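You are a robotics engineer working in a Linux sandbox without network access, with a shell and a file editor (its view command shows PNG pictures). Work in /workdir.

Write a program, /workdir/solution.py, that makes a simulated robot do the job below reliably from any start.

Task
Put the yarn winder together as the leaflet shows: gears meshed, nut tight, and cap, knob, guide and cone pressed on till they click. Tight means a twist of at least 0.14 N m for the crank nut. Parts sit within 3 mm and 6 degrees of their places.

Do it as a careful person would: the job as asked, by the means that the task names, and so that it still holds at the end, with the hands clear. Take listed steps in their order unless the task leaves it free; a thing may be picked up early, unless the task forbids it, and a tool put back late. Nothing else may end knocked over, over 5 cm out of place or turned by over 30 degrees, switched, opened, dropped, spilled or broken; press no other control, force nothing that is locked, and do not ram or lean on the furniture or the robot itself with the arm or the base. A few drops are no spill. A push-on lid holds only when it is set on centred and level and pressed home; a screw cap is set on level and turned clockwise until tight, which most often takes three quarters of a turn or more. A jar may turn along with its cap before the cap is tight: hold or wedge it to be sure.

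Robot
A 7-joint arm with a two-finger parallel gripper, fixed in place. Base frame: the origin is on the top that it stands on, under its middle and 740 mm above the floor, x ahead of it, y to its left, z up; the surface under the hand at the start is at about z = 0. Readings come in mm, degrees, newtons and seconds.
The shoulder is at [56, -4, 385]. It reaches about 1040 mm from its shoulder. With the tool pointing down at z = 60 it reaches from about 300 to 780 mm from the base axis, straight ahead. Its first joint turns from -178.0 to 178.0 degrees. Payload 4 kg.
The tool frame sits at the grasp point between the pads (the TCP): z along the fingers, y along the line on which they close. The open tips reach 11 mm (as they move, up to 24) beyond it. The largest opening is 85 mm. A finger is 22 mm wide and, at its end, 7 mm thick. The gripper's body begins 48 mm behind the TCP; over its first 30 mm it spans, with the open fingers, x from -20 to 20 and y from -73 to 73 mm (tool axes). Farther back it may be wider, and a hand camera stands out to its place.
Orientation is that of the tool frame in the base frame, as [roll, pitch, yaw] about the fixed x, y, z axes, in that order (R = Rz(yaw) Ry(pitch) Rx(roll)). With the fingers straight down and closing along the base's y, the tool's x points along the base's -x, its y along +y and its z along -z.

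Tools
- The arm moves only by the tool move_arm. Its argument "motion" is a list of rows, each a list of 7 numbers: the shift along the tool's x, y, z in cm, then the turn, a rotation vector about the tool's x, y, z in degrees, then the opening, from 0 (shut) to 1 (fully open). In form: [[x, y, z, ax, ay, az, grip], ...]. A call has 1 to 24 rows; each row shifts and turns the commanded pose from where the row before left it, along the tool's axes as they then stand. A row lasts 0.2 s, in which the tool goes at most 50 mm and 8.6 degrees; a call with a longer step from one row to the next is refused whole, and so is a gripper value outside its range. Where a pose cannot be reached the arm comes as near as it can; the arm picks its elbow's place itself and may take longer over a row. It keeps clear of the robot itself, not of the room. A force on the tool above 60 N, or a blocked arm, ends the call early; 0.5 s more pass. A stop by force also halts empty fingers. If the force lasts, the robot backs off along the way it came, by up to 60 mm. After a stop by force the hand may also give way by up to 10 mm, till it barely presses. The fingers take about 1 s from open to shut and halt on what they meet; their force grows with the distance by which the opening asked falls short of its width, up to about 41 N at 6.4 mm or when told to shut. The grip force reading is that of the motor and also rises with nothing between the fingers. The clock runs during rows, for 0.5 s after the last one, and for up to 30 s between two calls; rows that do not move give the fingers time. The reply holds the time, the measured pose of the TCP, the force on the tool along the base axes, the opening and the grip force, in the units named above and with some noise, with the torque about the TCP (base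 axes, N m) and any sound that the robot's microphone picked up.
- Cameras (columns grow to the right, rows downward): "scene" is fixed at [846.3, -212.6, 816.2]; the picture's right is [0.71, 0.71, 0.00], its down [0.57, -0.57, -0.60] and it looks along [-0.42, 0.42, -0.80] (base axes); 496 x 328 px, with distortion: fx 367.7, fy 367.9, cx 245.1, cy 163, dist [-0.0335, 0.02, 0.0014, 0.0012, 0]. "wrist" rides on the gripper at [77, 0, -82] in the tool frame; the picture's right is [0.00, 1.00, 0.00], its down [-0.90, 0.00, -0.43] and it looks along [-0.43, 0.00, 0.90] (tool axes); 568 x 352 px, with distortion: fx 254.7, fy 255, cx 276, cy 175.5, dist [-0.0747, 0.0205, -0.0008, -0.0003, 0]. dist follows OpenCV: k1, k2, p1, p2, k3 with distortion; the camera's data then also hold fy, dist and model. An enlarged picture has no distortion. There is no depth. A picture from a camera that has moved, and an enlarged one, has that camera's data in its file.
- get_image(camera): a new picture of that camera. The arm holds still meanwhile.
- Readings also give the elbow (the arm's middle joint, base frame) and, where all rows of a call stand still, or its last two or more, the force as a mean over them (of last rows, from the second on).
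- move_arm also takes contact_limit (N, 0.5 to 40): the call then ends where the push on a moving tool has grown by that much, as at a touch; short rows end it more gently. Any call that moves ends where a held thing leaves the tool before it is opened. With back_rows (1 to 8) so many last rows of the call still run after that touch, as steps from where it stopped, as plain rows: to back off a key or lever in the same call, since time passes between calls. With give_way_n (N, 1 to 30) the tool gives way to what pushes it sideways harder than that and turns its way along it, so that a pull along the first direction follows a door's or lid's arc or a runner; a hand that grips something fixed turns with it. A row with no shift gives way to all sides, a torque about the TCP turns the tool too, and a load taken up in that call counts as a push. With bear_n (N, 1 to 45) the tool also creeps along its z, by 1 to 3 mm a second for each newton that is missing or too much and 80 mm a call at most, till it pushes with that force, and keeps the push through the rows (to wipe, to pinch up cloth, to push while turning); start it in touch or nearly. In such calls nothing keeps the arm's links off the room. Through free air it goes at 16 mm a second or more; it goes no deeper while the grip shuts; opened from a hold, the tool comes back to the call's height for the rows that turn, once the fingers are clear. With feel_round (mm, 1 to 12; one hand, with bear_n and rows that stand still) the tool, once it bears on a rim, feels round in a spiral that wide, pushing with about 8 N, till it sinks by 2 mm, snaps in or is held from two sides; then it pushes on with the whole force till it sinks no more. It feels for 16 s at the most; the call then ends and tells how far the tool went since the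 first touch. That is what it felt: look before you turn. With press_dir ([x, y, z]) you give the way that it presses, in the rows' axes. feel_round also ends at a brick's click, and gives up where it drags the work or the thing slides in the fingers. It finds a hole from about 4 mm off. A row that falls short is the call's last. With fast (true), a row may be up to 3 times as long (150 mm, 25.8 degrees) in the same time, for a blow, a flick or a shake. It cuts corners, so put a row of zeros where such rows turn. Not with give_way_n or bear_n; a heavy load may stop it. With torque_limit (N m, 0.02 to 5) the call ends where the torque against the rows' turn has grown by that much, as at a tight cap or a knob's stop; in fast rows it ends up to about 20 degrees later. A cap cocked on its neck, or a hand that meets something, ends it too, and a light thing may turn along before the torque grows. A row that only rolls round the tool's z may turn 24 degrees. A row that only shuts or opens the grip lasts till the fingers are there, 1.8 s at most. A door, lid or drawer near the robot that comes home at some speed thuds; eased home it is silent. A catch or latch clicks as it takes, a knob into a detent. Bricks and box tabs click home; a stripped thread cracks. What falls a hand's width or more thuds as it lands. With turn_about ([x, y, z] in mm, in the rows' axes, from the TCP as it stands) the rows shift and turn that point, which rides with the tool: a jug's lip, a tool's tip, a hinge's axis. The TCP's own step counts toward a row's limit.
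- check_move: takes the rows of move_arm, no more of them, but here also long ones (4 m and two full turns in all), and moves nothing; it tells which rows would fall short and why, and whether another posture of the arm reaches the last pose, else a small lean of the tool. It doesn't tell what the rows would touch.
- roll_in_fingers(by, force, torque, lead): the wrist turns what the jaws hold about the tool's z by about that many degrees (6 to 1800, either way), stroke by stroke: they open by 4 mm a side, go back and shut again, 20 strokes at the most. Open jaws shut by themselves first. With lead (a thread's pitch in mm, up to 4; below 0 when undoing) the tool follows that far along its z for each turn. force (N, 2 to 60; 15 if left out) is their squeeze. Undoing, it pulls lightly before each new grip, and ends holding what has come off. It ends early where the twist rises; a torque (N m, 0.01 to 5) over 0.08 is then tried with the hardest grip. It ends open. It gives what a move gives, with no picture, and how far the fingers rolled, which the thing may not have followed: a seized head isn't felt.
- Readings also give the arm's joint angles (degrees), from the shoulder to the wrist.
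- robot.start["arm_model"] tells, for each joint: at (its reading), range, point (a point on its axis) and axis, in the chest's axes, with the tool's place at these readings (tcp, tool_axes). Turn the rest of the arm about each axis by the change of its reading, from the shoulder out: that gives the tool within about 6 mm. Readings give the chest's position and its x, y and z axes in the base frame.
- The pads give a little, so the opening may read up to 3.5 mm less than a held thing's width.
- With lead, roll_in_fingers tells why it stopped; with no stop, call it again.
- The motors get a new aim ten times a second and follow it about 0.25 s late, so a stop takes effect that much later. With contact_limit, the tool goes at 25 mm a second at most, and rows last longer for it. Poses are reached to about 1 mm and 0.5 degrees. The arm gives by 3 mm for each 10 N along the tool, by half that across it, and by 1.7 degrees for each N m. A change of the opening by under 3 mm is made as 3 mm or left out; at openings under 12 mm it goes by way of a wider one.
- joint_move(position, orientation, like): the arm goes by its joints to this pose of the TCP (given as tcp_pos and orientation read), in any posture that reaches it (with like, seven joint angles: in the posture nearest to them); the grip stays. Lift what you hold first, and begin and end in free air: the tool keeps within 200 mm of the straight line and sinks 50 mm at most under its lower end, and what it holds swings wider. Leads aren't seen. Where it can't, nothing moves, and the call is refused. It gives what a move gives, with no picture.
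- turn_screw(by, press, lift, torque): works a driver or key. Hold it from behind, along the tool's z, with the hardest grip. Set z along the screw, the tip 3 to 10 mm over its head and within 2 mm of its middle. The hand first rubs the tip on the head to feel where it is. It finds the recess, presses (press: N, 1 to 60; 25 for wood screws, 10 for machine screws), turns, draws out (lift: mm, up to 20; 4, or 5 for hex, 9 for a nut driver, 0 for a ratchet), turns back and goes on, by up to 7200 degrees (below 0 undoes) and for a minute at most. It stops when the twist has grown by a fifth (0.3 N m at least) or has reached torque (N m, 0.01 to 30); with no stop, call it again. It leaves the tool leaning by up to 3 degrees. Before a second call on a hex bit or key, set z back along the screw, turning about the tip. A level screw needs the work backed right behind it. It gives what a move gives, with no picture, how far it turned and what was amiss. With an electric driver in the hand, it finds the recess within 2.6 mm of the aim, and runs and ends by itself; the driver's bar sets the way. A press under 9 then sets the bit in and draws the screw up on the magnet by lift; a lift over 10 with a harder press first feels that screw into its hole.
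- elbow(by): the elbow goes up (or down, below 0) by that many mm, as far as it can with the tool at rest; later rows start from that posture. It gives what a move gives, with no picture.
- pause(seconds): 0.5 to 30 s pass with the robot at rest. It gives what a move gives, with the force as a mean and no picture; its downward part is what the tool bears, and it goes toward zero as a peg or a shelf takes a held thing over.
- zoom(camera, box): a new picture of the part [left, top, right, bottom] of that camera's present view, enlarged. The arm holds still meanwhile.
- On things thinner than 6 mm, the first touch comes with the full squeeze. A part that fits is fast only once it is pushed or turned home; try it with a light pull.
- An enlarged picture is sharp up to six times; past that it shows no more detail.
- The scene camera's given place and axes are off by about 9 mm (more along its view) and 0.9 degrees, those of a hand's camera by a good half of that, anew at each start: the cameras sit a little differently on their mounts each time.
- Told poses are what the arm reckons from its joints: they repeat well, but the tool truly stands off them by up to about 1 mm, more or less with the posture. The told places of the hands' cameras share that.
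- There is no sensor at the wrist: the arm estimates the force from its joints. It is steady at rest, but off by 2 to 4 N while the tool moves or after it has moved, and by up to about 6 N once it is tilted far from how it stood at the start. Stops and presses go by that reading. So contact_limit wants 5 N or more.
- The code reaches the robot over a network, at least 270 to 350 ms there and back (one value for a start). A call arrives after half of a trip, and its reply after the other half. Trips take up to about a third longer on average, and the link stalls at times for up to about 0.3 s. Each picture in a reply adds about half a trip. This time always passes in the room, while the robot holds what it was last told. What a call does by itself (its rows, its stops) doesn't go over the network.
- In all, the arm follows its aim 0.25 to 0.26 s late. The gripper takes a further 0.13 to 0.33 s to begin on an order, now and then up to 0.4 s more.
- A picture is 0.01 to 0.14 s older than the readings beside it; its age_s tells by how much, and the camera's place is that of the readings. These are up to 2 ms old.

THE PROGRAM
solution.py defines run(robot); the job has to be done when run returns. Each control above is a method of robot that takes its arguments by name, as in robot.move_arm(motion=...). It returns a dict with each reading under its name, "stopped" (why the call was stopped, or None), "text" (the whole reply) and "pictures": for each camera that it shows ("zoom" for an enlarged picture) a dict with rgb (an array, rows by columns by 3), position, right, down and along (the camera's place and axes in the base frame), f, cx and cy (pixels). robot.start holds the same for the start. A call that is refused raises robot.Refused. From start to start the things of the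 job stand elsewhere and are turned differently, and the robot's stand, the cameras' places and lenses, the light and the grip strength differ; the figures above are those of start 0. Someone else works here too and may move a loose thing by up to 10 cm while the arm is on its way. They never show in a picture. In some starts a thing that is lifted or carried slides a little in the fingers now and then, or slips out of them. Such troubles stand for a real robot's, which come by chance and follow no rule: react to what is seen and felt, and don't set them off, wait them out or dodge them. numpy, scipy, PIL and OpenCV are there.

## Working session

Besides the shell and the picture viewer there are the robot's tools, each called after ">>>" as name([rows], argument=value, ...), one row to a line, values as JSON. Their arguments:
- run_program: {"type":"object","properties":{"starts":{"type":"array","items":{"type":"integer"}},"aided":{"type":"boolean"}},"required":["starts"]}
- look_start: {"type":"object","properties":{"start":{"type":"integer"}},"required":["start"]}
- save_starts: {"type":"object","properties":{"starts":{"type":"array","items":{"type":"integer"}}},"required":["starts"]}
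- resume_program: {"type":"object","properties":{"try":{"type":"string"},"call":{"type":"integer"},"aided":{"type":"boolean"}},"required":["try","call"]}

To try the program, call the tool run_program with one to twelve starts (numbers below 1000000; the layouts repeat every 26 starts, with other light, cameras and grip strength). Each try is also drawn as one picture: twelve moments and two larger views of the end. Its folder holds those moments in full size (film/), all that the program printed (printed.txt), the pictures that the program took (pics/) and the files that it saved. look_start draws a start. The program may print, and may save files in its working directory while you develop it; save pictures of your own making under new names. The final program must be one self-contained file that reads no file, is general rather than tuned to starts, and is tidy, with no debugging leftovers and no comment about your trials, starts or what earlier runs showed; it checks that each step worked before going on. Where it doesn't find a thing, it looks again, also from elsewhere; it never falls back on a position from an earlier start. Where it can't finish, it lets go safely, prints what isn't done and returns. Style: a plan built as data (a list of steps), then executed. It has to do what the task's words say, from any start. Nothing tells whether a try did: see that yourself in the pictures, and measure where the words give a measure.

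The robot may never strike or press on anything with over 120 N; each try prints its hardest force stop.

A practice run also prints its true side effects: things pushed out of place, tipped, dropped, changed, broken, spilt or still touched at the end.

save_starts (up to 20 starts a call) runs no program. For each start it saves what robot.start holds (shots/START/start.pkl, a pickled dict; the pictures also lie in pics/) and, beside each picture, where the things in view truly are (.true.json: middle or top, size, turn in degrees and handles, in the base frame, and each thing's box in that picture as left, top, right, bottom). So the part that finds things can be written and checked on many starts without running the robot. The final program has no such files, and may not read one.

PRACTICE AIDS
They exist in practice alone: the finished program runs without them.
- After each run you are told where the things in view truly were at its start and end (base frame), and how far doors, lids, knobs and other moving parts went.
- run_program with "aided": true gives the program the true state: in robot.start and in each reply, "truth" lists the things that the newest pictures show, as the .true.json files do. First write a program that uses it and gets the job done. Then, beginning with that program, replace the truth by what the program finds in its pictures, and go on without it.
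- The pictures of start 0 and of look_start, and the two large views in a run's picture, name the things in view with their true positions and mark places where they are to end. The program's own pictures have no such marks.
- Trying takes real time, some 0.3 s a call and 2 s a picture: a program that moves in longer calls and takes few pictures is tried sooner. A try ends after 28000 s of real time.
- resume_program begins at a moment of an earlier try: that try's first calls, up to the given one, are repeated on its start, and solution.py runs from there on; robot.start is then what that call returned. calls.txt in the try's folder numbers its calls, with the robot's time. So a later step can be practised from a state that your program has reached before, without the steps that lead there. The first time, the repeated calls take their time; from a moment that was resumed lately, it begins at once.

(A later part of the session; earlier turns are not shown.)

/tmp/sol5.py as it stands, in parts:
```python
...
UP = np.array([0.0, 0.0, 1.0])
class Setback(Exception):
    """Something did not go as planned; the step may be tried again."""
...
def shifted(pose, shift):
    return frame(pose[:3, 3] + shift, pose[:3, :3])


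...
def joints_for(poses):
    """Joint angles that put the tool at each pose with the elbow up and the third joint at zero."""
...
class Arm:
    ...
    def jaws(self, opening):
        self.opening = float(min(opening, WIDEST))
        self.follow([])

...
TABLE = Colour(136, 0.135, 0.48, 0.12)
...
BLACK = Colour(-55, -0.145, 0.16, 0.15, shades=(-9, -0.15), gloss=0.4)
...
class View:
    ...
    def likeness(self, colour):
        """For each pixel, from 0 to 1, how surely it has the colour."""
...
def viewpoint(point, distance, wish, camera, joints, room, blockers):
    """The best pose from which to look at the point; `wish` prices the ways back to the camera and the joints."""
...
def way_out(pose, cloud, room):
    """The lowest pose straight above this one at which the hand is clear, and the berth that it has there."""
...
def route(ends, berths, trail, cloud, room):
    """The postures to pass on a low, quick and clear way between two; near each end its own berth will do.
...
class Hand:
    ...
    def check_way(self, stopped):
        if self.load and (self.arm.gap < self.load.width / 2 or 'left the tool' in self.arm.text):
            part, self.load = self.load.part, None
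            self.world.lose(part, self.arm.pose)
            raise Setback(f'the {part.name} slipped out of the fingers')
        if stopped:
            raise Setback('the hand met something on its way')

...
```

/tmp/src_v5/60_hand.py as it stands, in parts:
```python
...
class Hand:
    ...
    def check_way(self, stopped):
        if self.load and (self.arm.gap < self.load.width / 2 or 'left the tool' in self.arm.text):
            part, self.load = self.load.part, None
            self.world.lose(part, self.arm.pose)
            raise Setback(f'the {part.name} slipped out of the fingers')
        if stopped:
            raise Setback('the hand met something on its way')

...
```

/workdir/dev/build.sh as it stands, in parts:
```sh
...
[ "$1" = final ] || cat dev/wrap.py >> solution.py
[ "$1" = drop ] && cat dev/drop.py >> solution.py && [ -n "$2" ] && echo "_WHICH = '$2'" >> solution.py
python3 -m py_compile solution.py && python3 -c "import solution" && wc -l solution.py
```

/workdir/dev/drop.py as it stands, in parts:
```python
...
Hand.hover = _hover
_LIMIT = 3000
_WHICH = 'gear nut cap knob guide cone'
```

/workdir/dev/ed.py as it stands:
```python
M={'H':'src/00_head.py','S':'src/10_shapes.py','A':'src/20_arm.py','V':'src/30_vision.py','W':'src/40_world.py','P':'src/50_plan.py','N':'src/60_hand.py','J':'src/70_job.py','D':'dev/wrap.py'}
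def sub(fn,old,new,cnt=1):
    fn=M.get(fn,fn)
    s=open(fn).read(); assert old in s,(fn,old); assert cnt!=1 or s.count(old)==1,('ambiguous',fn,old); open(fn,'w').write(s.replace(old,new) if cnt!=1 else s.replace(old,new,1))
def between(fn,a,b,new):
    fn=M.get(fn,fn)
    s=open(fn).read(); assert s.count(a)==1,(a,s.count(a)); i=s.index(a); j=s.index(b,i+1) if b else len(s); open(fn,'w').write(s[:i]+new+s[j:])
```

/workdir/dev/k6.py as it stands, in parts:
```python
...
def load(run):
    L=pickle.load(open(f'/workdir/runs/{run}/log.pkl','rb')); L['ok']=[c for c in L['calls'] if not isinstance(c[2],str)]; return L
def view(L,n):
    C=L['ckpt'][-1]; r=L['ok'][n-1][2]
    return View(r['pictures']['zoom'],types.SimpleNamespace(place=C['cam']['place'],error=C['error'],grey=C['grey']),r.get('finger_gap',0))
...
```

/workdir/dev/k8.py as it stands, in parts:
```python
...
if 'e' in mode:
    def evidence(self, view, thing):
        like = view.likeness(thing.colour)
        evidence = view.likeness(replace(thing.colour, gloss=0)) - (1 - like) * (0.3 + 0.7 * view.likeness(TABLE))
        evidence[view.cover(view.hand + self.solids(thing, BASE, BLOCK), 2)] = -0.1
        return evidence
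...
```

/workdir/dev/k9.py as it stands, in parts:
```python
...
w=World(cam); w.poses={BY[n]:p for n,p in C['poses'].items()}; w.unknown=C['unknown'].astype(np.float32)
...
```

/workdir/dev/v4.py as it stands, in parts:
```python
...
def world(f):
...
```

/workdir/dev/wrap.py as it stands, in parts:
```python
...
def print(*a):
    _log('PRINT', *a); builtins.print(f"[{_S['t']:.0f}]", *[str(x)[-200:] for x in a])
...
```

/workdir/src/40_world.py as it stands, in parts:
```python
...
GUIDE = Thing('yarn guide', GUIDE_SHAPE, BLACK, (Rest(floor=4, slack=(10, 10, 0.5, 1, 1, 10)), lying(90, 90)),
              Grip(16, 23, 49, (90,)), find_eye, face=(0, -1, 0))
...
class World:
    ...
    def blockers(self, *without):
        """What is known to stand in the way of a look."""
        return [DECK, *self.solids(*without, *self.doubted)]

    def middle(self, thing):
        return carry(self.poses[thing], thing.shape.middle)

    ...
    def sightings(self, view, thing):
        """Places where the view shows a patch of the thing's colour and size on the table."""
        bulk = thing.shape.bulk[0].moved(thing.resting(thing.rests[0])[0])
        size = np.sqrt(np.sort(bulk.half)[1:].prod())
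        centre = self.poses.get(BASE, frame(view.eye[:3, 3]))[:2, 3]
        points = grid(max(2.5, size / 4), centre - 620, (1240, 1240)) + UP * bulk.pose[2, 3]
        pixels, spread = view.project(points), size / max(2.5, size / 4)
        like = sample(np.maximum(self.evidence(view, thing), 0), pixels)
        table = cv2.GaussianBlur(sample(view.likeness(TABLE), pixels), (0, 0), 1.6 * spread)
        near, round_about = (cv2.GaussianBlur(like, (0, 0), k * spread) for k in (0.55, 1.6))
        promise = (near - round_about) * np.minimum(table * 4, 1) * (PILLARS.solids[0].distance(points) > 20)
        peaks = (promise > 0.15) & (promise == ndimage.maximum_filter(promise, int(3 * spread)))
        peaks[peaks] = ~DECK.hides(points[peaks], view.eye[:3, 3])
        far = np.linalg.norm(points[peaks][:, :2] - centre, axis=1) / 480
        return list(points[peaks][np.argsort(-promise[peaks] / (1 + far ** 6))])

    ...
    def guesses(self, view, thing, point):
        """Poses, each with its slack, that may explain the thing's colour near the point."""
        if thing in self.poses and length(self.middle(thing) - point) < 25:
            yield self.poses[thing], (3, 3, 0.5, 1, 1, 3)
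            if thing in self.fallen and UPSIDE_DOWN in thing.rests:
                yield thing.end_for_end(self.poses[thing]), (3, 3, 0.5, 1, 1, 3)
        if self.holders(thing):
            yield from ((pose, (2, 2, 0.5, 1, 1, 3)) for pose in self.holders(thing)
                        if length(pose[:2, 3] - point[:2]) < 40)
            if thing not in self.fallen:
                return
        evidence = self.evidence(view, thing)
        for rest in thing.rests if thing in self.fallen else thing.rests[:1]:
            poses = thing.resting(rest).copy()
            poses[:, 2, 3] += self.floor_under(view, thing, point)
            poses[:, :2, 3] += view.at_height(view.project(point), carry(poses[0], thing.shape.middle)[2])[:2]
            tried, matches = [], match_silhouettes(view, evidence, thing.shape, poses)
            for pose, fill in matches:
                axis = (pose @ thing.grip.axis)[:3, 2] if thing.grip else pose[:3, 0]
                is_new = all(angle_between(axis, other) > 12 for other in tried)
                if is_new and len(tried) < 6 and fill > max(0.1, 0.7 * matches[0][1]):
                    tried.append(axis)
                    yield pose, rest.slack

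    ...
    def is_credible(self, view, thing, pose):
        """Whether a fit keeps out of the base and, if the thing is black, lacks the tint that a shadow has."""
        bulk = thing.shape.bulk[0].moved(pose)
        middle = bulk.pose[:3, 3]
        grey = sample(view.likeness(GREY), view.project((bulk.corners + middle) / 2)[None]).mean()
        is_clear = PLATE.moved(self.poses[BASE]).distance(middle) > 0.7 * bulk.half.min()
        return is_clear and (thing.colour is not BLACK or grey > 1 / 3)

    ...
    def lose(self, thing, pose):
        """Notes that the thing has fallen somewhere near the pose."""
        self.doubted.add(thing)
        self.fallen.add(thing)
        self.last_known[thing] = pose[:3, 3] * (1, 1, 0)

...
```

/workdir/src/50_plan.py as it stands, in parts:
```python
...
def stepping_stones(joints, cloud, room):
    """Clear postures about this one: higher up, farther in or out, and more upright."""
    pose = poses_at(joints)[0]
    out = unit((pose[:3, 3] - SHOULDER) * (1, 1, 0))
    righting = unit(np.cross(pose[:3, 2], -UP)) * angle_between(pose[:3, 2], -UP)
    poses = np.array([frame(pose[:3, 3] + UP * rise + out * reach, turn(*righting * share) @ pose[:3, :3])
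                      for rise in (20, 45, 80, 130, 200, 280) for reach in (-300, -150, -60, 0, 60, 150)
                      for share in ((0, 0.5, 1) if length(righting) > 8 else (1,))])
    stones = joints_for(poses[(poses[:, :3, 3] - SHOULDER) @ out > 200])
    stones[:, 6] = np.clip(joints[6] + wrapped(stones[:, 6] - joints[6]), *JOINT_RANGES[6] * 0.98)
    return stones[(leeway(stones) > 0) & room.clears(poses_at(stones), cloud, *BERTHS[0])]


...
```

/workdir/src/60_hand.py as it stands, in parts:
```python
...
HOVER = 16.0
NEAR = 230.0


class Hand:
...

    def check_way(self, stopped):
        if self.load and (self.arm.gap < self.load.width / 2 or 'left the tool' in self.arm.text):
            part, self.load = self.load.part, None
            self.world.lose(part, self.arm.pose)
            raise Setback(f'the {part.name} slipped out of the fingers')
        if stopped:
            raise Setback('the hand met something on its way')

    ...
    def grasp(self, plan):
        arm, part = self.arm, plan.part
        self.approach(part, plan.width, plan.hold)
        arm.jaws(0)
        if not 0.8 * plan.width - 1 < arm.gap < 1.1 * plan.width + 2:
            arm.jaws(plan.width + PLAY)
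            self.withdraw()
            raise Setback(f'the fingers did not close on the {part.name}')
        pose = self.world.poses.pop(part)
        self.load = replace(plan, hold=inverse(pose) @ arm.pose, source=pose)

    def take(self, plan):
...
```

```bash
cd /workdir; grep -l "no clear way" runs/0[3-6]*/printed.txt; python3 - <<'E'
import sys; sys.path.insert(0,'dev')
from ed import *
sub('P','''    stones[:, 6] = np.clip(joints[6] + wrapped''','''    flipped = np.abs(stones[:, 4] - joints[4]) > 120
    stones[flipped, 4:] = stones[flipped, 4:] * (1, -1, 1) + np.sign(joints[4]) * np.array([180, 0, 180])
    stones[:, 6] = np.clip(joints[6] + wrapped''')
sub('P','"""Clear postures about this one: higher up, farther in or out, and more upright."""','"""Clear postures about this one, with the wrist bent its way: higher up, farther in or out, and more upright."""')
sub('N','''        pose = self.world.poses.pop(part)
''','''        pose = self.world.poses.pop(part)
        self.world.fallen.discard(part)
''')
sub('W','''    def evidence(self, view, thing):
        """For each pixel: 1 where it may show the thing, below 0 where it shows something else."""
        like = view.likeness(thing.colour)
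''','''    def evidence(self, view, thing, colour):
        """For each pixel: 1 where it may show the thing in this colour, below 0 where it shows something else."""
        like = view.likeness(colour)
''')
sub('W','np.maximum(self.evidence(view, thing), 0)','np.maximum(self.evidence(view, thing, thing.colour), 0)')
sub('W','''        evidence = self.evidence(view, thing)
        for rest in thing.rests if thing in self.fallen else thing.rests[:1]:
''','''        colours, rests = [thing.colour], thing.rests[:1]
        if thing in self.fallen:
            colours, rests = {thing.colour, replace(thing.colour, gloss=0)}, thing.rests
        for evidence, rest in itertools.product([self.evidence(view, thing, colour) for colour in colours], rests):
''')
E
cat >> dev/k9.py <<'E'
goal=viewpoint(w.middle(GUIDE),230,lambda b,j:0.6*np.abs(np.degrees(np.arccos(np.clip(b[:,2],-1,1)))-30),cam,joints,room,w.blockers(GUIDE))
(first,last),berths=zip(*(way_out(p,cloud,room) for p in (pose,goal)))
print(route(np.array([joints,joints_for(last)[0]]),berths,[],cloud,room).round())
E
python3 dev/k9.py | tail -8; python3 dev/k8.py u
```

```text
runs/060_start570/printed.txt
396 [-69.9, 53.0, 6.0, 115.9, 72.3, 23.3, 15.1] [40.3, -439.8, 54.1]
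397 [-57.7, 40.0, 2.7, 127.3, 37.1, 18.8, -15.8] [166.3, -316.5, 98.6]
398 [-45.3, 27.0, -0.4, 138.5, 0.5, 14.3, -45.4] [252.4, -190.1, 146.0]
399 [-17.1, 45.5, 1.0, 140.5, -40.1, -23.0, -39.8] [349.2, -177.2, 74.7]
400 [12.9, 64.1, 3.4, 142.3, -85.8, -58.2, -30.1] [295.0, -232.5, 145.8]
401 [9.6, 72.7, -0.7, 138.3, -83.7, -62.7, -35.1] [295.6, -232.5, 100.2]
[[  21.   59.    0.  141. -100.  -58.  -23.]
 [ -64.   22.    0.  123.  -24.   39.  -67.]]
u ('yarn guide', False) {'good': 135} 0.504
u ('crank nut', False) {'good': 147, 'miss': 2, 'wrong': 1} 0.648
u ('crank nut', True) {'good': 24, 'miss': 10, 'wrong': 3} 0.53
u ('yarn guide', True) {'miss': 11, 'wrong': 16, 'good': 13} 0.359
```

```bash
cd /workdir; python3 - <<'E'
import pickle
R={m:pickle.load(open(f'/tmp/k8_{m}.pkl','rb')) for m in 'oeu'}
for i,r in enumerate(R['o']):
    if r[3] and r[2]!='yarn guide' and any(R[m][i][6]!='good' for m in 'oeu'): print(r[0],r[1],r[2][-5:],' | '.join(f"{R[m][i][4]:.2f} {R[m][i][5]:5.1f} {R[m][i][6]:5}" for m in 'oeu'))
E
```

```text
034_start180 334 k nut 0.53   0.6 good  | 0.30  12.7 miss  | 0.53   0.6 good 
034_start183 186 k nut 0.50   3.7 good  | 0.41  13.0 wrong | 0.50   3.7 good 
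034_start183 192 k nut 0.19   2.0 miss  | 0.18   2.6 miss  | 0.18   3.2 miss 
034_start183 248 k nut 0.50   5.1 wrong | 0.37   7.8 miss  | 0.50   5.1 wrong
034_start183 252 k nut 0.26   9.6 miss  | 0.22   4.3 miss  | 0.28   4.2 miss 
034_start183 308 k nut 0.40   2.6 miss  | 0.44   3.4 miss  | 0.40   2.6 miss 
035_start188 151 k nut 0.50   2.9 wrong | 0.50   2.9 wrong | 0.50   2.9 wrong
035_start188 155 k nut 0.54   4.3 wrong | 0.35  11.2 miss  | 0.54   4.3 wrong
035_start188 175 k nut 0.70   1.1 good  | 0.39   2.6 miss  | 0.70   1.1 good 
035_start188 179 k nut 0.43   8.8 miss  | 0.43   8.8 miss  | 0.43   8.8 miss 
060_start562 210 k nut 0.71   0.5 miss  | 0.48   2.1 good  | 0.71   0.5 miss 
060_start579 173 k nut 0.35   7.6 miss  | 0.64   0.7 good  | 0.62   0.4 good 
060_start579 175 k nut 0.34   7.1 miss  | 0.61   0.4 good  | 0.61   0.7 good 
060_start579 234 k nut 0.36   6.1 miss  | 0.52   0.5 good  | 0.36   6.1 miss 
060_start579 238 k nut 0.39   5.8 miss  | 0.66   0.3 good  | 0.39   5.8 miss 
060_start579 266 k nut 0.37   8.5 miss  | 0.64   0.7 good  | 0.37   8.5 miss 
060_start579 293 k nut 0.35   1.4 miss  | 0.36   1.5 miss  | 0.35   1.4 miss 
060_start579 297 k nut 0.39   1.5 miss  | 0.66   0.1 good  | 0.39   1.5 miss 
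```

```bash
cd /workdir; python3 - <<'E'
import sys; sys.path.insert(0,'dev')
from ed import *
sub('W','''        """For each pixel: 1 where it may show the thing in this colour, below 0 where it shows something else."""
        like = view.likeness(colour)
        evidence = like - (1 - like) * (0.3 + 0.7 * view.likeness(TABLE))
''','''        """For each pixel: 1 where it may show the thing in this colour, below 0 where it shows something else."""
        evidence = view.likeness(colour) - (1 - view.likeness(thing.colour)) * (0.3 + 0.7 * view.likeness(TABLE))
''')
sub('W','"""Whether a fit keeps out of the base and, if the thing is black, lacks the tint that a shadow has."""','"""Whether a fit keeps out of the base and, if it is the guide\'s, lacks the tint that a shadow has."""')
sub('W','(thing.colour is not BLACK or grey > 1 / 3)','(thing is not GUIDE or grey > 0.4)')
sub('N','''    def check_way(self, stopped):
        if self.load and (self.arm.gap < self.load.width / 2 or 'left the tool' in self.arm.text):
            part, self.load = self.load.part, None
''','''    def check_way(self, stopped):
        if self.load and self.load.part is GUIDE and ROD / 2 < self.arm.gap < self.load.width / 2:
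            self.load = replace(self.load, width=ROD, hold=shifted(self.load.hold, UP * 50))
            raise Setback('the yarn guide slid down until the fingers caught its rod')
        if self.load and (self.arm.gap < self.load.width / 2 or 'left the tool' in self.arm.text):
            part, self.load = self.load.part, None
''')
sub('N','''NEAR = 230.0
''','''NEAR = 230.0
ROD = 3.4
''')
E
python3 dev/k8.py u; python3 - <<'E'
import re,glob
# readings of the opening with empty, shut fingers
g=[]
for f in glob.glob('/workdir/runs/05*/log.txt')+glob.glob('/workdir/runs/04*/log.txt'):
    for l in open(f):
        m=re.search(r' g ([\d.]+) ',l)
        if m and float(m.group(1))<8: g.append(float(m.group(1)))
import collections; print(sorted(collections.Counter(round(x*2)/2 for x in g).items()))
E
```

```text
u ('yarn guide', False) {'good': 135} 0.504
u ('crank nut', False) {'good': 147, 'miss': 2, 'wrong': 1} 0.648
u ('crank nut', True) {'good': 28, 'miss': 5, 'wrong': 4} 0.552
u ('yarn guide', True) {'good': 13, 'wrong': 15, 'miss': 12} 0.36
[(0.0, 2508)]
```

```bash
cd /workdir; python3 - <<'E'
import sys; sys.path.insert(0,'dev')
from ed import *
between('N','    def check_way(self, stopped):','        if stopped:\n            raise Setback(\'the hand met','''    def check_way(self, stopped):
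        load, arm = self.load, self.arm
        if load and (arm.gap < load.width / 2 or 'left the tool' in arm.text):
            arm.jaws(0)
            if load.part is GUIDE and ROD / 2 < arm.gap < 2 * ROD:
                self.load = replace(load, width=ROD, hold=shifted(load.hold, UP * 50))
                raise Setback('the yarn guide slid down until the fingers caught its rod')
            self.load = None
            self.world.lose(load.part, arm.pose)
            raise Setback(f'the {load.part.name} slipped out of the fingers')
''')
sub('dev/drop.py','_LIMIT = 3000','_LIMIT, _STEP_LIMIT = 3000, 800')
E
dev/build.sh drop 'guide nut'; awk 'length > 120' src/*.py; sed -n 32,50p src/60_hand.py
```

```text
2247 solution.py
                stopped = self.arm.swing(poses_at(between)[0], between)
            except Setback:
                stopped = self.swing(between, piece / 3) if piece > 10 else self.arm.go(poses_at(between)[0])
            self.check_way(stopped)

    def check_way(self, stopped):
        load, arm = self.load, self.arm
        if load and (arm.gap < load.width / 2 or 'left the tool' in arm.text):
            arm.jaws(0)
            if load.part is GUIDE and ROD / 2 < arm.gap < 2 * ROD:
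                self.load = replace(load, width=ROD, hold=shifted(load.hold, UP * 50))
                raise Setback('the yarn guide slid down until the fingers caught its rod')
            self.load = None
            self.world.lose(load.part, arm.pose)
            raise Setback(f'the {load.part.name} slipped out of the fingers')
        if stopped:
            raise Setback('the hand met something on its way')

    def travel(self, goal, opening=0.0):
```

>>> run_program(starts=[567,570,579,584,562,587], aided=true)

```text
start 567: the program ran to its end; ended at 1201 s after 484 calls; force stops 0; side effects: none; picture: runs/061_start567/film.png
truly, at the start (base frame, mm): small gear middle [584.0, 177.0, 27.0], turned 17.0 degrees; idler gear middle [607.0, 321.0, 12.0], turned 60.0 degrees; crank gear middle [415.0, 248.0, 13.0], turned 20.0 degrees; crank nut middle [468.0, -103.0, 8.0], turned 118.0 degrees; axle cap middle [500.0, -66.0, 8.0], turned -51.0 degrees; crank knob middle [320.0, 110.0, 9.0], turned -92.0 degrees; yarn guide middle [210.0, -232.0, 69.0], turned -101.0 degrees; winding cone middle [497.0, 119.0, 37.0], turned 40.0 degrees; leaflet middle [630.0, -139.0, 133.0], turned -135.0 degrees; brass nut middle [689.0, 407.0, 8.0], turned 45.0 degrees; ledge peg middle [754.0, 351.0, 25.0], turned -135.0 degrees
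truly, at the end (base frame, mm): small gear middle [470.0, 53.0, 45.0], turned 28.0 degrees; idler gear middle [438.0, 21.0, 30.0], turned 1.0 degrees; crank gear middle [390.0, -27.0, 31.0], turned -180.0 degrees; crank nut middle [390.0, -27.0, 50.0], turned 119.0 degrees; axle cap middle [438.0, 21.0, 51.0], turned -36.0 degrees; crank knob middle [362.0, -27.0, 48.0], turned 151.0 degrees; yarn guide middle [524.0, 106.0, 82.0], turned -135.0 degrees; winding cone middle [466.0, 51.0, 114.0], turned 20.0 degrees; leaflet middle [630.0, -139.0, 133.0], turned -135.0 degrees; peg block middle [218.0, -183.0, 17.0], turned -101.0 degrees
[336] put on the nut: the crank nut slipped out of the fingers
[845] press in the guide: the yarn guide slid down until the fingers caught its rod
[935] press in the guide: the yarn guide does not click
END 1200

start 570: the program ran to its end; ended at 1251 s after 506 calls; force stops 0; side effects: none; picture: runs/061_start570/film.png
truly, at the start (base frame, mm): small gear middle [451.0, -127.0, 27.0], turned 161.0 degrees; idler gear middle [252.0, -106.0, 12.0], turned -122.0 degrees; crank gear middle [146.0, -229.0, 13.0], turned 27.0 degrees; crank nut middle [375.0, -646.0, 8.0], turned -25.0 degrees; axle cap middle [219.0, -349.0, 8.0], turned 170.0 degrees; crank knob middle [317.0, -818.0, 9.0], turned 143.0 degrees; yarn guide middle [221.0, -634.0, 69.0], turned -121.0 degrees; winding cone middle [244.0, -452.0, 34.0], turned 69.0 degrees; peg block middle [246.0, -591.0, 17.0], turned -121.0 degrees; leaflet middle [555.0, -503.0, 133.0], turned -85.0 degrees
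truly, at the end (base frame, mm): small gear middle [295.0, -330.0, 45.0], turned 162.0 degrees; idler gear middle [295.0, -375.0, 30.0], turned -161.0 degrees; crank gear middle [295.0, -443.0, 31.0], turned -135.0 degrees; crank nut middle [295.0, -443.0, 50.0], turned -23.0 degrees; axle cap middle [295.0, -375.0, 51.0], turned -162.0 degrees; crank knob middle [275.0, -463.0, 48.0], turned -137.0 degrees; yarn guide middle [296.0, -255.0, 82.0], turned -94.0 degrees; winding cone middle [296.0, -334.0, 114.0], turned 93.0 degrees; leaflet middle [555.0, -503.0, 133.0], turned -85.0 degrees; peg block middle [246.0, -590.0, 17.0], turned -121.0 degrees
[410] put on the nut: the crank nut slipped out of the fingers
[547] put on the nut: the crank nut is nowhere to be seen
[858] press on the cap: the fingers did not close on the axle cap
[1041] press in the guide: the yarn guide slid down until the fingers caught its rod
END 1251

start 579: the program ran to its end; ended at 1155 s after 478 calls; force stops 0; side effects: none; picture: runs/061_start579/film.png
truly, at the start (base frame, mm): small gear middle [550.0, -21.0, 27.0], turned -9.0 degrees; idler gear middle [806.0, 168.0, 12.0], turned -15.0 degrees; crank gear middle [560.0, 200.0, 13.0], turned 122.0 degrees; crank nut middle [391.0, 143.0, 8.0], turned -28.0 degrees; axle cap middle [354.0, 73.0, 8.0], turned 117.0 degrees; crank knob middle [484.0, -105.0, 9.0], turned 96.0 degrees; yarn guide middle [223.0, -236.0, 69.0], turned -174.0 degrees; winding cone middle [342.0, -194.0, 43.0], turned 100.0 degrees; leaflet middle [628.0, -156.0, 133.0], turned -136.0 degrees; peg block middle [273.0, -230.0, 17.0], turned -174.0 degrees
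truly, at the end (base frame, mm): small gear middle [470.0, 53.0, 45.0], turned 13.0 degrees; idler gear middle [438.0, 21.0, 30.0], turned -75.0 degrees; crank gear middle [390.0, -27.0, 31.0], turned -180.0 degrees; crank nut middle [390.0, -27.0, 50.0], turned -81.0 degrees; axle cap middle [438.0, 21.0, 51.0], turned 81.0 degrees; crank knob middle [362.0, -27.0, 48.0], turned -168.0 degrees; yarn guide middle [524.0, 106.0, 82.0], turned -135.0 degrees; winding cone middle [474.0, 55.0, 114.0], turned -148.0 degrees; leaflet middle [628.0, -156.0, 133.0], turned -136.0 degrees; peg block middle [274.0, -230.0, 17.0], turned -174.0 degrees
[274] put on the nut: the crank nut slipped out of the fingers
[858] press in the guide: the yarn guide slid down until the fingers caught its rod
END 1155

start 584: the program ran to its end; ended at 1119 s after 436 calls; force stops 0; side effects: none; picture: runs/061_start584/film.png
truly, at the start (base frame, mm): small gear middle [200.0, 221.0, 27.0], turned 152.0 degrees; idler gear middle [295.0, 400.0, 12.0], turned -98.0 degrees; crank gear middle [505.0, 123.0, 13.0], turned 86.0 degrees; crank nut middle [581.0, 341.0, 8.0], turned -68.0 degrees; axle cap middle [757.0, 117.0, 8.0], turned 133.0 degrees; crank knob middle [823.0, 165.0, 9.0], turned -131.0 degrees; yarn guide middle [851.0, 306.0, 69.0], turned -2.0 degrees; winding cone middle [689.0, 107.0, 39.0], turned -178.0 degrees; leaflet middle [568.0, 491.0, 133.0], turned -3.0 degrees; flower painting middle [65.0, 355.0, 60.0], turned 0.0 degrees; ledge peg middle [119.0, 235.0, 25.0], turned 0.0 degrees; slotted block middle [65.0, 355.0, 10.0], turned 0.0 degrees; peg stand middle [95.0, 235.0, 13.0], turned 0.0 degrees; brass nut middle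 [125.0, 150.0, 8.0], turned 180.0 degrees
truly, at the end (base frame, mm): small gear middle [530.0, 245.0, 45.0], turned 94.0 degrees; idler gear middle [575.0, 244.0, 30.0], turned -120.0 degrees; crank gear middle [643.0, 245.0, 31.0], turned -34.0 degrees; crank nut middle [643.0, 245.0, 50.0], turned 169.0 degrees; axle cap middle [575.0, 245.0, 51.0], turned 134.0 degrees; crank knob middle [666.0, 229.0, 48.0], turned -145.0 degrees; yarn guide middle [455.0, 245.0, 82.0], turned 0.0 degrees; winding cone middle [528.0, 249.0, 114.0], turned -60.0 degrees; leaflet middle [568.0, 491.0, 133.0], turned -3.0 degrees; peg block middle [801.0, 308.0, 17.0], turned -2.0 degrees
[251] put on the nut: the crank nut slipped out of the fingers
[817] press in the guide: the yarn guide is not where it was seen
[860] press in the guide: the yarn guide slid down until the fingers caught its rod
END 1119

start 562: the program ran to its end; ended at 1057 s after 437 calls; force stops 0; side effects: none; picture: runs/061_start562/film.png
truly, at the start (base frame, mm): small gear middle [196.0, 367.0, 27.0], turned -177.0 degrees; idler gear middle [280.0, 415.0, 12.0], turned -166.0 degrees; crank gear middle [227.0, 176.0, 13.0], turned -24.0 degrees; crank nut middle [380.0, 188.0, 8.0], turned 136.0 degrees; axle cap middle [554.0, 205.0, 8.0], turned 95.0 degrees; crank knob middle [508.0, 180.0, 9.0], turned 42.0 degrees; yarn guide middle [754.0, 352.0, 69.0], turned 0.0 degrees; winding cone middle [791.0, 95.0, 36.0], turned 90.0 degrees
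truly, at the end (base frame, mm): small gear middle [430.0, 295.0, 45.0], turned -176.0 degrees; idler gear middle [475.0, 295.0, 30.0], turned 169.0 degrees; crank gear middle [543.0, 295.0, 31.0], turned -42.0 degrees; crank nut middle [543.0, 295.0, 50.0], turned -19.0 degrees; axle cap middle [475.0, 295.0, 51.0], turned 112.0 degrees; crank knob middle [564.0, 277.0, 48.0], turned -55.0 degrees; yarn guide middle [355.0, 295.0, 82.0], turned -1.0 degrees; winding cone middle [435.0, 294.0, 114.0], turned 162.0 degrees; peg block middle [702.0, 351.0, 17.0], turned 0.0 degrees; leaflet middle [470.0, 574.0, 133.0], turned 0.0 degrees
[152] mesh the idler gear: the idler gear is not where it was seen
[308] put on the nut: the crank nut slipped out of the fingers
[805] press in the guide: the yarn guide slid down until the fingers caught its rod
END 1057

start 587: the program ran to its end; ended at 935 s after 381 calls; force stops 0; side effects: none; picture: runs/061_start587/film.png
truly, at the start (base frame, mm): small gear middle [201.0, 451.0, 27.0], turned 102.0 degrees; idler gear middle [261.0, 337.0, 12.0], turned -66.0 degrees; crank gear middle [361.0, 121.0, 13.0], turned -29.0 degrees; crank nut middle [564.0, 180.0, 8.0], turned -130.0 degrees; axle cap middle [659.0, 391.0, 8.0], turned 147.0 degrees; crank knob middle [667.0, 229.0, 9.0], turned -60.0 degrees; yarn guide middle [858.0, 374.0, 69.0], turned 24.0 degrees; winding cone middle [688.0, 347.0, 33.0], turned 164.0 degrees; flower painting middle [15.0, 405.0, 60.0], turned 0.0 degrees; leaflet middle [571.0, 543.0, 133.0], turned -1.0 degrees; slotted block middle [15.0, 405.0, 10.0], turned 0.0 degrees
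truly, at the end (base frame, mm): small gear middle [480.0, 295.0, 45.0], turned 110.0 degrees; idler gear middle [525.0, 295.0, 30.0], turned -130.0 degrees; crank gear middle [593.0, 295.0, 31.0], turned -38.0 degrees; crank nut middle [593.0, 295.0, 50.0], turned -97.0 degrees; axle cap middle [525.0, 295.0, 51.0], turned 102.0 degrees; crank knob middle [615.0, 278.0, 48.0], turned -72.0 degrees; yarn guide middle [405.0, 295.0, 82.0], turned -1.0 degrees; winding cone middle [483.0, 298.0, 115.0], turned -134.0 degrees; leaflet middle [571.0, 543.0, 133.0], turned -1.0 degrees; peg block middle [813.0, 354.0, 17.0], turned 24.0 degrees
[282] put on the nut: the fingers did not close on the crank nut
[324] put on the nut: the crank nut slipped out of the fingers
[735] press in the guide: the yarn guide slid down until the fingers caught its rod
END 935
```

```bash
cd /workdir; awk '/DROP yarn/{p=1} p' runs/061_start567/log.txt | grep -v "joint 0" | cut -c1-175 | head -75; echo; awk '/DROP crank/{p=1} p' runs/061_start570/log.txt | grep -v "move_\|joint 0" | cut -c1-170 | head -50
```

```text
[ 840.0 #331] DROP yarn guide [-121.7  -24.8   50.9]
[ 841.8 #332]     move_ 1  [502.9 111.9 107.5] tilt 54 F [-2.1  2.5 -1. ] g 46.3  
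[ 843.9 #333]     move_ 1  [502.9 111.9 107.4] tilt 54 F [-2.   2.4 -1.1] g 4.1  
[ 844.9 #334]     move_ 1  [502.9 111.9 107.4] tilt 54 F [-2.2  2.2 -1. ] g 4.1  
[ 844.9 #334] PRINT press in the guide: the yarn guide slid down until the fingers caught its rod
[ 847.0 #335]     move_ 3  [503.  111.7 162.4] tilt 54 F [-1.6  1.5 -3.3] g 4.1  
[ 855.5 #339]     move_ 2  [ 214.  -245.2  133.7] tilt 54 F [ 0.   1.3 -1.5] g 4.1  
[ 856.9 #340]     move_ 2  [ 214.6 -244.3  125.6] tilt 54 F [-1.3  2.1 -1.3] g 4.1  
[ 860.1 #341]     move_ 11 {'contact_limit': 6} [ 214.5 -245.1   99.3] tilt 54 F [-0.8  1.3 -0.7] g 4.1  
[ 860.1 #341] let go at [ 210.4 -231.5   -7. ] in base [340.   18.3  -7. ]
[ 861.6 #342]     move_ 3  [ 214.5 -245.1   99.4] tilt 54 F [-0.7  1.6 -0.8] g 4.1  
[ 863.1 #343]     move_ 1  [ 214.5 -245.    99.4] tilt 54 F [-0.8  1.6 -0.6] g 12.0  
[ 865.4 #344]     move_ 7  [ 229. -288.  131.] tilt 54 F [-1.1  2.  -2.6] g 12.0  
[ 865.4 #344] inspect yarn guide
[ 865.4 #344] look for yarn guide [ 210.  -231.8   58.6] 230.0
[ 870.7 #346]     move_ 2  [ 203.8 -251.8  198.2] tilt 15 F [-0.2  0.4 -1.8] g 0.0  
[ 870.7 #348] recognise yarn guide [ 210.  -231.8   58.6] s=0.55 sup=44 at [ 210.1 -229.4   58.5] tilt 0.6 err [ -0.9   3.6 -10.5] ttilt 0
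[ 870.7 #349] TAKE yarn guide cost 80 width 16 tilts 53 54 to [523.2 106.8  16.7] hold [-11.4   6.6  56.2]
[ 888.2 #353]     move_ 2  [ 233.1 -177.3   81.7] tilt 54 F [-1.6 -1.1 -2. ] g 24.7  
[ 888.2 #354] measure yarn guide s=0.33 sup=15 at [ 210.4 -231.3   58.5] tilt 1.4 err [ -0.6   1.7 -10.5] ttilt 0 moved [0.34, -1.93, 0.05] [0.4 0.8 0. ]
[ 890.1 #355]     move_ 2  [ 228.4 -189.4   73. ] tilt 54 F [-1.5 -0.1 -2. ] g 24.7  
[ 892.6 #356]     move_ 8 {'contact_limit': 9} [ 215.1 -219.    49.2] tilt 54 F [ 0.1 -1.4 -2.5] g 24.7  
[ 894.3 #357]     move_ 1  [ 215.1 -219.1   49.2] tilt 54 F [ 0.  -1.2 -2.3] g 16.1  
[ 896.1 #358]     move_ 4  [ 215.4 -219.    73.6] tilt 54 F [-1.  -2.4 -2. ] g 16.1  
[ 897.7 #359]     move_ 3  [ 215.7 -218.6  108.5] tilt 54 F [-2.  -0.8 -2.2] g 16.1  
[ 916.6 #365]     move_ 2  [511.6 112.5 106.6] tilt 54 F [-3.  -1.3 -0.6] g 16.1  
[ 917.9 #366]     move_ 2  [511.7 113.3  98.9] tilt 54 F [-2.4 -0.4 -0.7] g 16.1  
[ 921.3 #367]     move_ 12 {'contact_limit': 8} [510.9 113.5  78.4] tilt 54 F [-3.  -0.5 -1.3] g 16.1  ['stopped in row 12: the force on the tool changed by as much as was ask
[ 921.3 #367] threaded 5.7 off [-1.   0.6]
[ 923.0 #368]     move_ 4  [511.1 113.5  78.6] tilt 54 F [-5.4  0.5  3.7] g 16.1  
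[ 924.7 #369]     move_ 4  [511.1 113.6  78.5] tilt 54 F [-8.5  0.8  8.6] g 16.1  
[ 926.4 #370]     move_ 4  [510.9 113.4  71.6] tilt 54 F [-4.8  0.7 -1.5] g 16.1  
[ 928.2 #371]     move_ 4  [510.7 113.3  69.7] tilt 54 F [-4.8  2.  -0.6] g 16.1  
[ 929.9 #372]     move_ 4  [510.8 113.1  67.5] tilt 54 F [-5.6  2.6 -1.2] g 16.1  
[ 931.7 #373]     move_ 4  [511.  113.5  66. ] tilt 54 F [-6.6  2.9 -0.8] g 16.1  
[ 933.4 #374]     move_ 4  [511.1 113.4  63.8] tilt 54 F [-5.7  2.1 -0.4] g 16.1  
[ 935.3 #375]     move_ 5  [512.1 112.7  98.7] tilt 54 F [-2.  -1.7 -1.4] g 16.1  
[ 935.3 #375] PRINT press in the guide: the yarn guide does not click
[ 937.3 #376]     move_ 2  [512. 113. 114.] tilt 54 F [-1.3 -0.1 -1.7] g 16.1  
[ 957.5 #382]     move_ 3  [ 214.6 -219.3   73.3] tilt 54 F [-0.7 -2.1 -1.8] g 16.1  
[ 958.8 #383]     move_ 2  [ 215.3 -219.    65.1] tilt 54 F [-1.4 -1.1 -1.6] g 16.1  
[ 961.1 #384]     move_ 7 {'contact_limit': 6} [ 215.3 -219.4   49.2] tilt 54 F [-1.1 -1.1  0.2] g 16.1  
[ 961.1 #384] let go at [ 209.5 -230.6   -6.9] in base [340.   17.1  -6.9]
[ 962.6 #385]     move_ 3  [ 215.3 -219.3   49.1] tilt 54 F [-1.3 -1.4  0.7] g 16.1  
[ 964.1 #386]     move_ 1  [ 215.6 -218.9   48.8] tilt 54 F [-0.6 -1.  -1.7] g 25.7  
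[ 966.3 #387]     move_ 6  [ 233.7 -178.6   81.1] tilt 54 F [-0.9 -1.1 -2. ] g 25.7  
[ 966.3 #387] inspect yarn guide
[ 966.3 #387] look for yarn guide [ 210.6 -231.5   58.5] 230.0
[ 975.6 #391]     move_ 2  [ 213.6 -248.9  198.3] tilt 0 F [-1.2 -0.3 -1.7] g 0.0  
[ 975.6 #393] recognise yarn guide [ 210.6 -231.5   58.5] s=0.43 sup=32 at [ 208.7 -231.6   69.4] tilt 0.6 err [-0.3  0.4  0.4] ttilt 0
[ 975.6 #394] TAKE yarn guide cost 64 width 16 tilts 54 54 to [523.2 106.8  16.7] hold [-12.8   3.4  50.2]
[ 987.4 #397]     move_ 2  [ 241.3 -184.2   85.8] tilt 54 F [-0.5 -1.5 -2.2] g 24.7  
[ 987.4 #398] measure yarn guide s=0.57 sup=52 at [ 208.  -231.9   69.4] tilt 0.7 err [-1.   0.1  0.4] ttilt 0 moved [-0.6, -0.28, -0.06] [ 0.1  0.6 -0. ]
[ 989.4 #399]     move_ 2  [ 233.8 -194.8   76.9] tilt 55 F [-1.5  0.1 -1. ] g 24.7  
[ 992.1 #400]     move_ 9 {'contact_limit': 9} [ 215.6 -220.4   54.2] tilt 55 F [-2.1  0.7 -1.8] g 24.7  
[ 993.8 #401]     move_ 1  [ 215.7 -220.6   54.3] tilt 55 F [-1.6  0.1 -1. ] g 16.1  
[ 995.3 #402]     move_ 3  [ 216.  -220.8   78.1] tilt 55 F [-2.2 -0.4 -2.7] g 16.1  
[ 996.7 #403]     move_ 2  [ 216.2 -220.4  102.9] tilt 55 F [-1.8 -1.2 -2.5] g 16.1  
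[1019.5 #408]     move_ 2  [523.1 121.1 101.8] tilt 54 F [-2.7 -2.2 -1.4] g 16.1  
[1020.9 #409]     move_ 2  [523.2 120.1  93.6] tilt 54 F [-2.1 -0.5 -2.2] g 16.1  
[1024.2 #410]     move_ 12 {'contact_limit': 8} [523.4 119.6  67.8] tilt 54 F [-3.2 -2.9  2.6] g 16.1  
[1024.2 #410] threaded 0.6 off [ 0.1 -1.2]
[1024.2 #410] let go at [523.3 105.6  17.3] in base [-119.6    0.9   17.3]
[1025.7 #411]     move_ 3  [523.4 119.6  67.7] tilt 54 F [-3.2 -2.8  2.6] g 16.1  
[1028.0 #412]     move_ 1  [523.3 119.6  67.7] tilt 54 F [-1.1 -0.2 -2.7] g 25.2  
[1030.3 #413]     move_ 7  [523.1 164.9  98.5] tilt 54 F [-1.9 -1.4 -0.6] g 25.2  
[1030.3 #413] look for yarn guide [523.2 106.8  82.2] 230.0
[1046.0 #417]     move_ 2  [476.  134.4 212.5] tilt 30 F [-1.2 -0.7 -0.1] g 0.0  
[1046.0 #419] recognise yarn guide [523.2 106.8  82.2] s=0.48 sup=36 at [524.2 106.   82.2] tilt 0.6 err [ 0.2 -1.  -0.8] ttilt 0
[1056.2 #422]     move_ 2  [527.1 108.3 209. ] tilt 0 F [ 0.7 -0.8 -0.7] g 30.0  
[1056.2 #423] measure yarn guide s=0.47 sup=34 at [523.5 106.7  82.2] tilt 0.4 err [-0.5 -0.3 -0.8] ttilt 0 moved [0.25, -0.08, -0.03] [-0.2 -0.3 -0. ]
[1058.2 #424]     move_ 2  [526.4 107.8 193.8] tilt 1 F [-0.1  0.2 -0.9] g 30.0  
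[1060.9 #425]     move_ 9 {'contact_limit': 9} [526.6 108.1 154.5] tilt 1 F [-1.9  1.  -1.6] g 30.0  
[1062.6 #426]     move_ 1  [526.7 107.9 154.5] tilt 1 F [-1.9  0.3 -1.3] g 19.9  
[1066.3 #427]     move_ 14  [524.8 104.4 154.5] tilt 1 F [-3.6 -1.7 -0.1] g 19.9  

[ 405.6 #193] DROP crank nut [22.2  8.6 70.8]
[ 410.5 #196] PRINT put on the nut: the crank nut slipped out of the fingers
[ 410.5 #196] inspect crank nut
[ 410.5 #196] look for crank nut [ 303.7 -396.5    0. ] 340
[ 418.0 #200] recognise crank nut [ 144.4 -460.2    7.5] s=0.25 sup=2 at [ 138.3 -458.7    7.5] tilt 180.0 err [-165.7  -62.7  -28.5] ttilt 0
[ 418.0 #201] recognise crank nut [  82.6 -486.2    7.5] s=0.51 sup=22 at [  80.  -479.6   13.3] tilt 98.0 err [-224.   -83.6  -22.7] ttilt 0
[ 418.0 #201] look for crank nut [  80.  -479.6   13.3] 230.0
[ 427.3 #204] recognise crank nut [  80.  -479.6   13.3] s=0.15 sup=-4 at [  82.6 -471.    13.4] tilt 82.1 err [-221.4  -75.   -22.6] ttilt 0
[ 427.3 #206] recognise crank nut [  37.1 -437.4    7.5] none
[ 427.3 #207] recognise crank nut [ 267.9 -495.9    7.5] s=0.20 sup=-1 at [ 269.1 -484.2   13. ] tilt 90.2 err [-34.9 -88.2 -23. ] ttilt 0
[ 427.3 #207] look for crank nut [  80.  -479.6   13.3] 340
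[ 436.0 #210] look for crank nut [  80.  -479.6   13.3] 340
[ 446.2 #215] recognise crank nut [  85.9 -486.2    7.5] s=0.01 sup=-2 at [  78.2 -474.8   13.3] tilt 98.0 err [-225.8  -78.8  -22.7] ttilt 0
[ 446.2 #216] recognise crank nut [ 271.1 -495.9    7.5] none
[ 446.2 #216] look for crank nut [ 294.7 -364.4   28. ] 340
[ 458.2 #220] recognise crank nut [ 336.1 -463.4    7.5] s=0.25 sup=2 at [ 330.3 -460.4   13. ] tilt 90.1 err [ 26.3 -64.4 -23. ] ttilt 0
[ 458.2 #221] recognise crank nut [ 332.9 -424.4    7.5] s=0.24 sup=6 at [ 327.6 -438.4   13. ] tilt 90.0 err [ 23.6 -42.4 -23. ] ttilt 0
[ 458.2 #221] look for crank nut [ 594.7 -364.4   28. ] 340
[ 468.1 #226] recognise crank nut [ 683.9 -310.7    7.5] none
[ 468.1 #227] recognise crank nut [ 336.1 -456.9    7.5] s=0.32 sup=7 at [ 335.9 -435.4   13. ] tilt 90.2 err [ 31.9 -39.4 -23. ] ttilt 0
[ 468.1 #227] look for crank nut [ 506.9 -152.2   28. ] 340
[ 482.1 #233] recognise crank nut [ 336.1 -369.2    7.5] none
[ 482.1 #234] recognise crank nut [ 336.1 -398.4    7.5] none
[ 482.1 #234] look for crank nut [294.7 -64.4  28. ] 340
[ 490.6 #239] recognise crank nut [300.4  53.3   7.5] none
[ 490.6 #240] recognise crank nut [206.1  59.8   7.5] none
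[ 490.6 #240] look for crank nut [  82.6 -152.2   28. ] 340
[ 497.3 #244] recognise crank nut [ 144.4 -453.7    7.5] s=0.31 sup=6 at [ 141.7 -453.2   13. ] tilt 89.6 err [-162.3  -57.2  -23. ] ttilt 0
[ 497.3 #245] recognise crank nut [212.6  63.1   7.5] none
[ 497.3 #245] look for crank nut [  -5.3 -364.4   28. ] 340
[ 509.6 #250] recognise crank nut [  72.9 -450.4    7.5] none
[ 509.6 #251] recognise crank nut [ 173.6 -622.7    7.5] none
[ 509.6 #251] look for crank nut [  82.6 -576.5   28. ] 340
[ 528.0 #256] recognise crank nut [ 254.9 -307.4    7.5] none
[ 528.0 #257] recognise crank nut [ 254.9 -362.7    7.5] none
[ 528.0 #257] look for crank nut [ 294.7 -664.4   28. ] 340
[ 536.8 #262] recognise crank nut [ 196.4 -651.9    7.5] s=0.26 sup=3 at [ 187.  -639.7   13. ] tilt 89.9 err [-117.  -243.7  -23. ] ttilt 0
[ 536.8 #263] recognise crank nut [ 391.4 -928.2    7.5] none
[ 536.8 #263] look for crank nut [ 506.9 -576.5   28. ] 340
[ 547.2 #268] recognise crank nut [ 336.1 -313.9    7.5] none
[ 547.2 #269] recognise crank nut [ 336.1 -261.9    7.5] none
[ 547.2 #269] PRINT put on the nut: the crank nut is nowhere to be seen
[ 547.2 #269] inspect crank nut
[ 547.2 #269] look for crank nut [  80.  -479.6   13.3] 340
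[ 555.9 #274] recognise crank nut [  43.6 -489.4    7.5] s=0.22 sup=8 at [  43.4 -482.2   13. ] tilt 90.0 err [-260.6  -86.2  -23. ] ttilt 0
[ 555.9 #275] recognise crank nut [  37.1 -443.9    7.5] none
[ 555.9 #275] look for crank nut [  80.  -479.6   13.3] 340
[ 564.6 #279] recognise crank nut [ 258.1 -395.2    7.5] none
[ 564.6 #280] recognise crank nut [ 254.9 -274.9    7.5] none
[ 564.6 #280] look for crank nut [ 294.7 -364.4   28. ] 340
```

View /workdir/runs/061_start567/film.png

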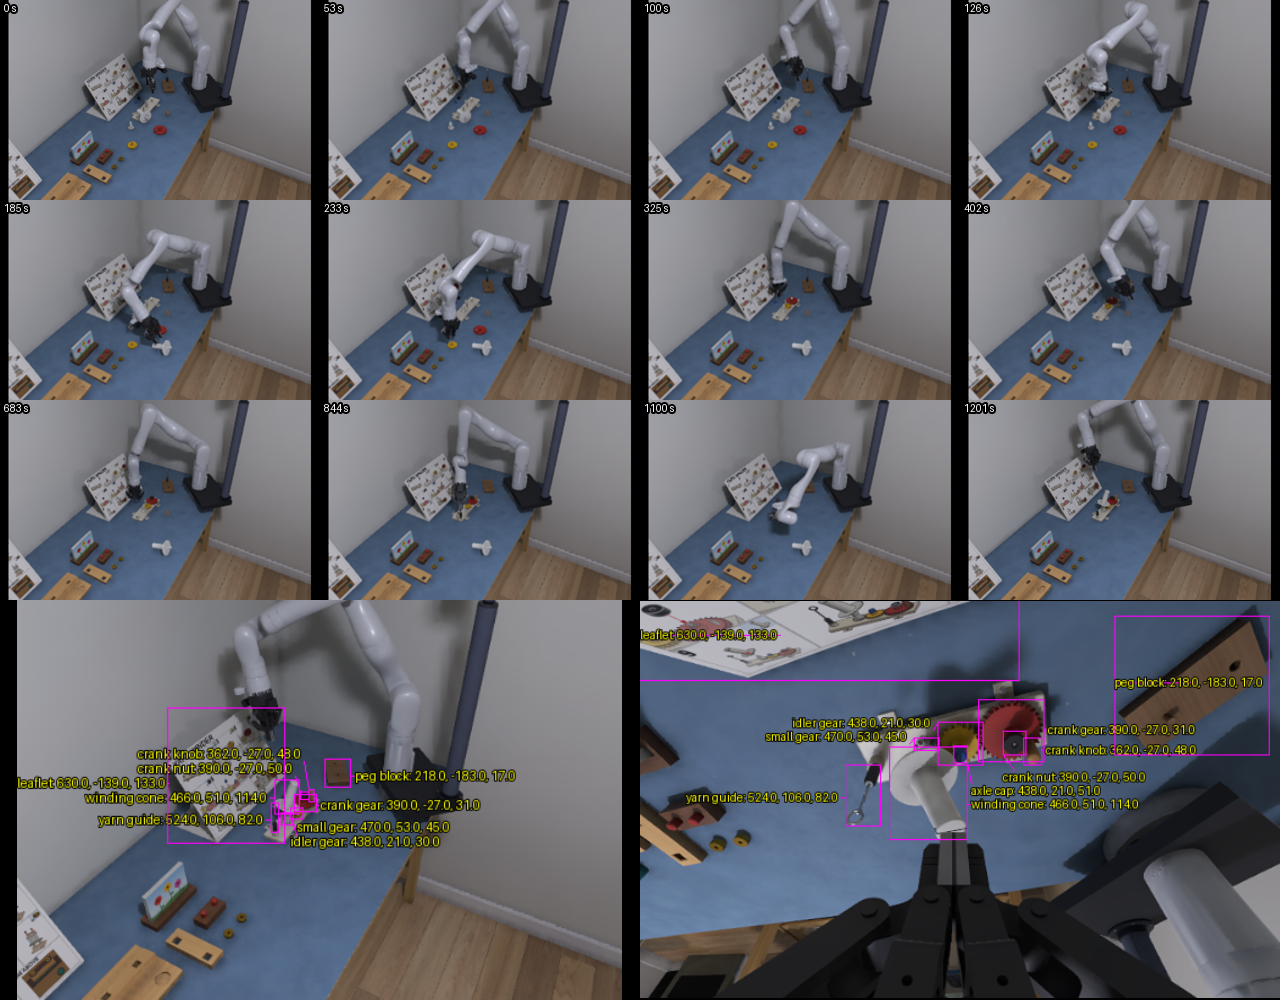

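```bash
cd /workdir && ls && cat dev/build.sh && wc -l src/*.py && ls runs | tail -5
```

```text
__pycache__
dev
out
pics
runs
shots
solution.py
src
start0
#!/bin/sh
# build.sh [final|drop [parts]]
cd /workdir; cat src/*.py > solution.py
[ "$1" = final ] || cat dev/wrap.py >> solution.py
[ "$1" = drop ] && cat dev/drop.py >> solution.py && [ -n "$2" ] && echo "_WHICH = '$2'" >> solution.py
python3 -m py_compile solution.py && python3 -c "import solution" && wc -l solution.py
   105 src/00_head.py
   264 src/10_shapes.py
   146 src/20_arm.py
   269 src/30_vision.py
   435 src/40_world.py
   325 src/50_plan.py
   198 src/60_hand.py
   374 src/70_job.py
  2116 total
061_start567
061_start570
061_start579
061_start584
061_start587
```

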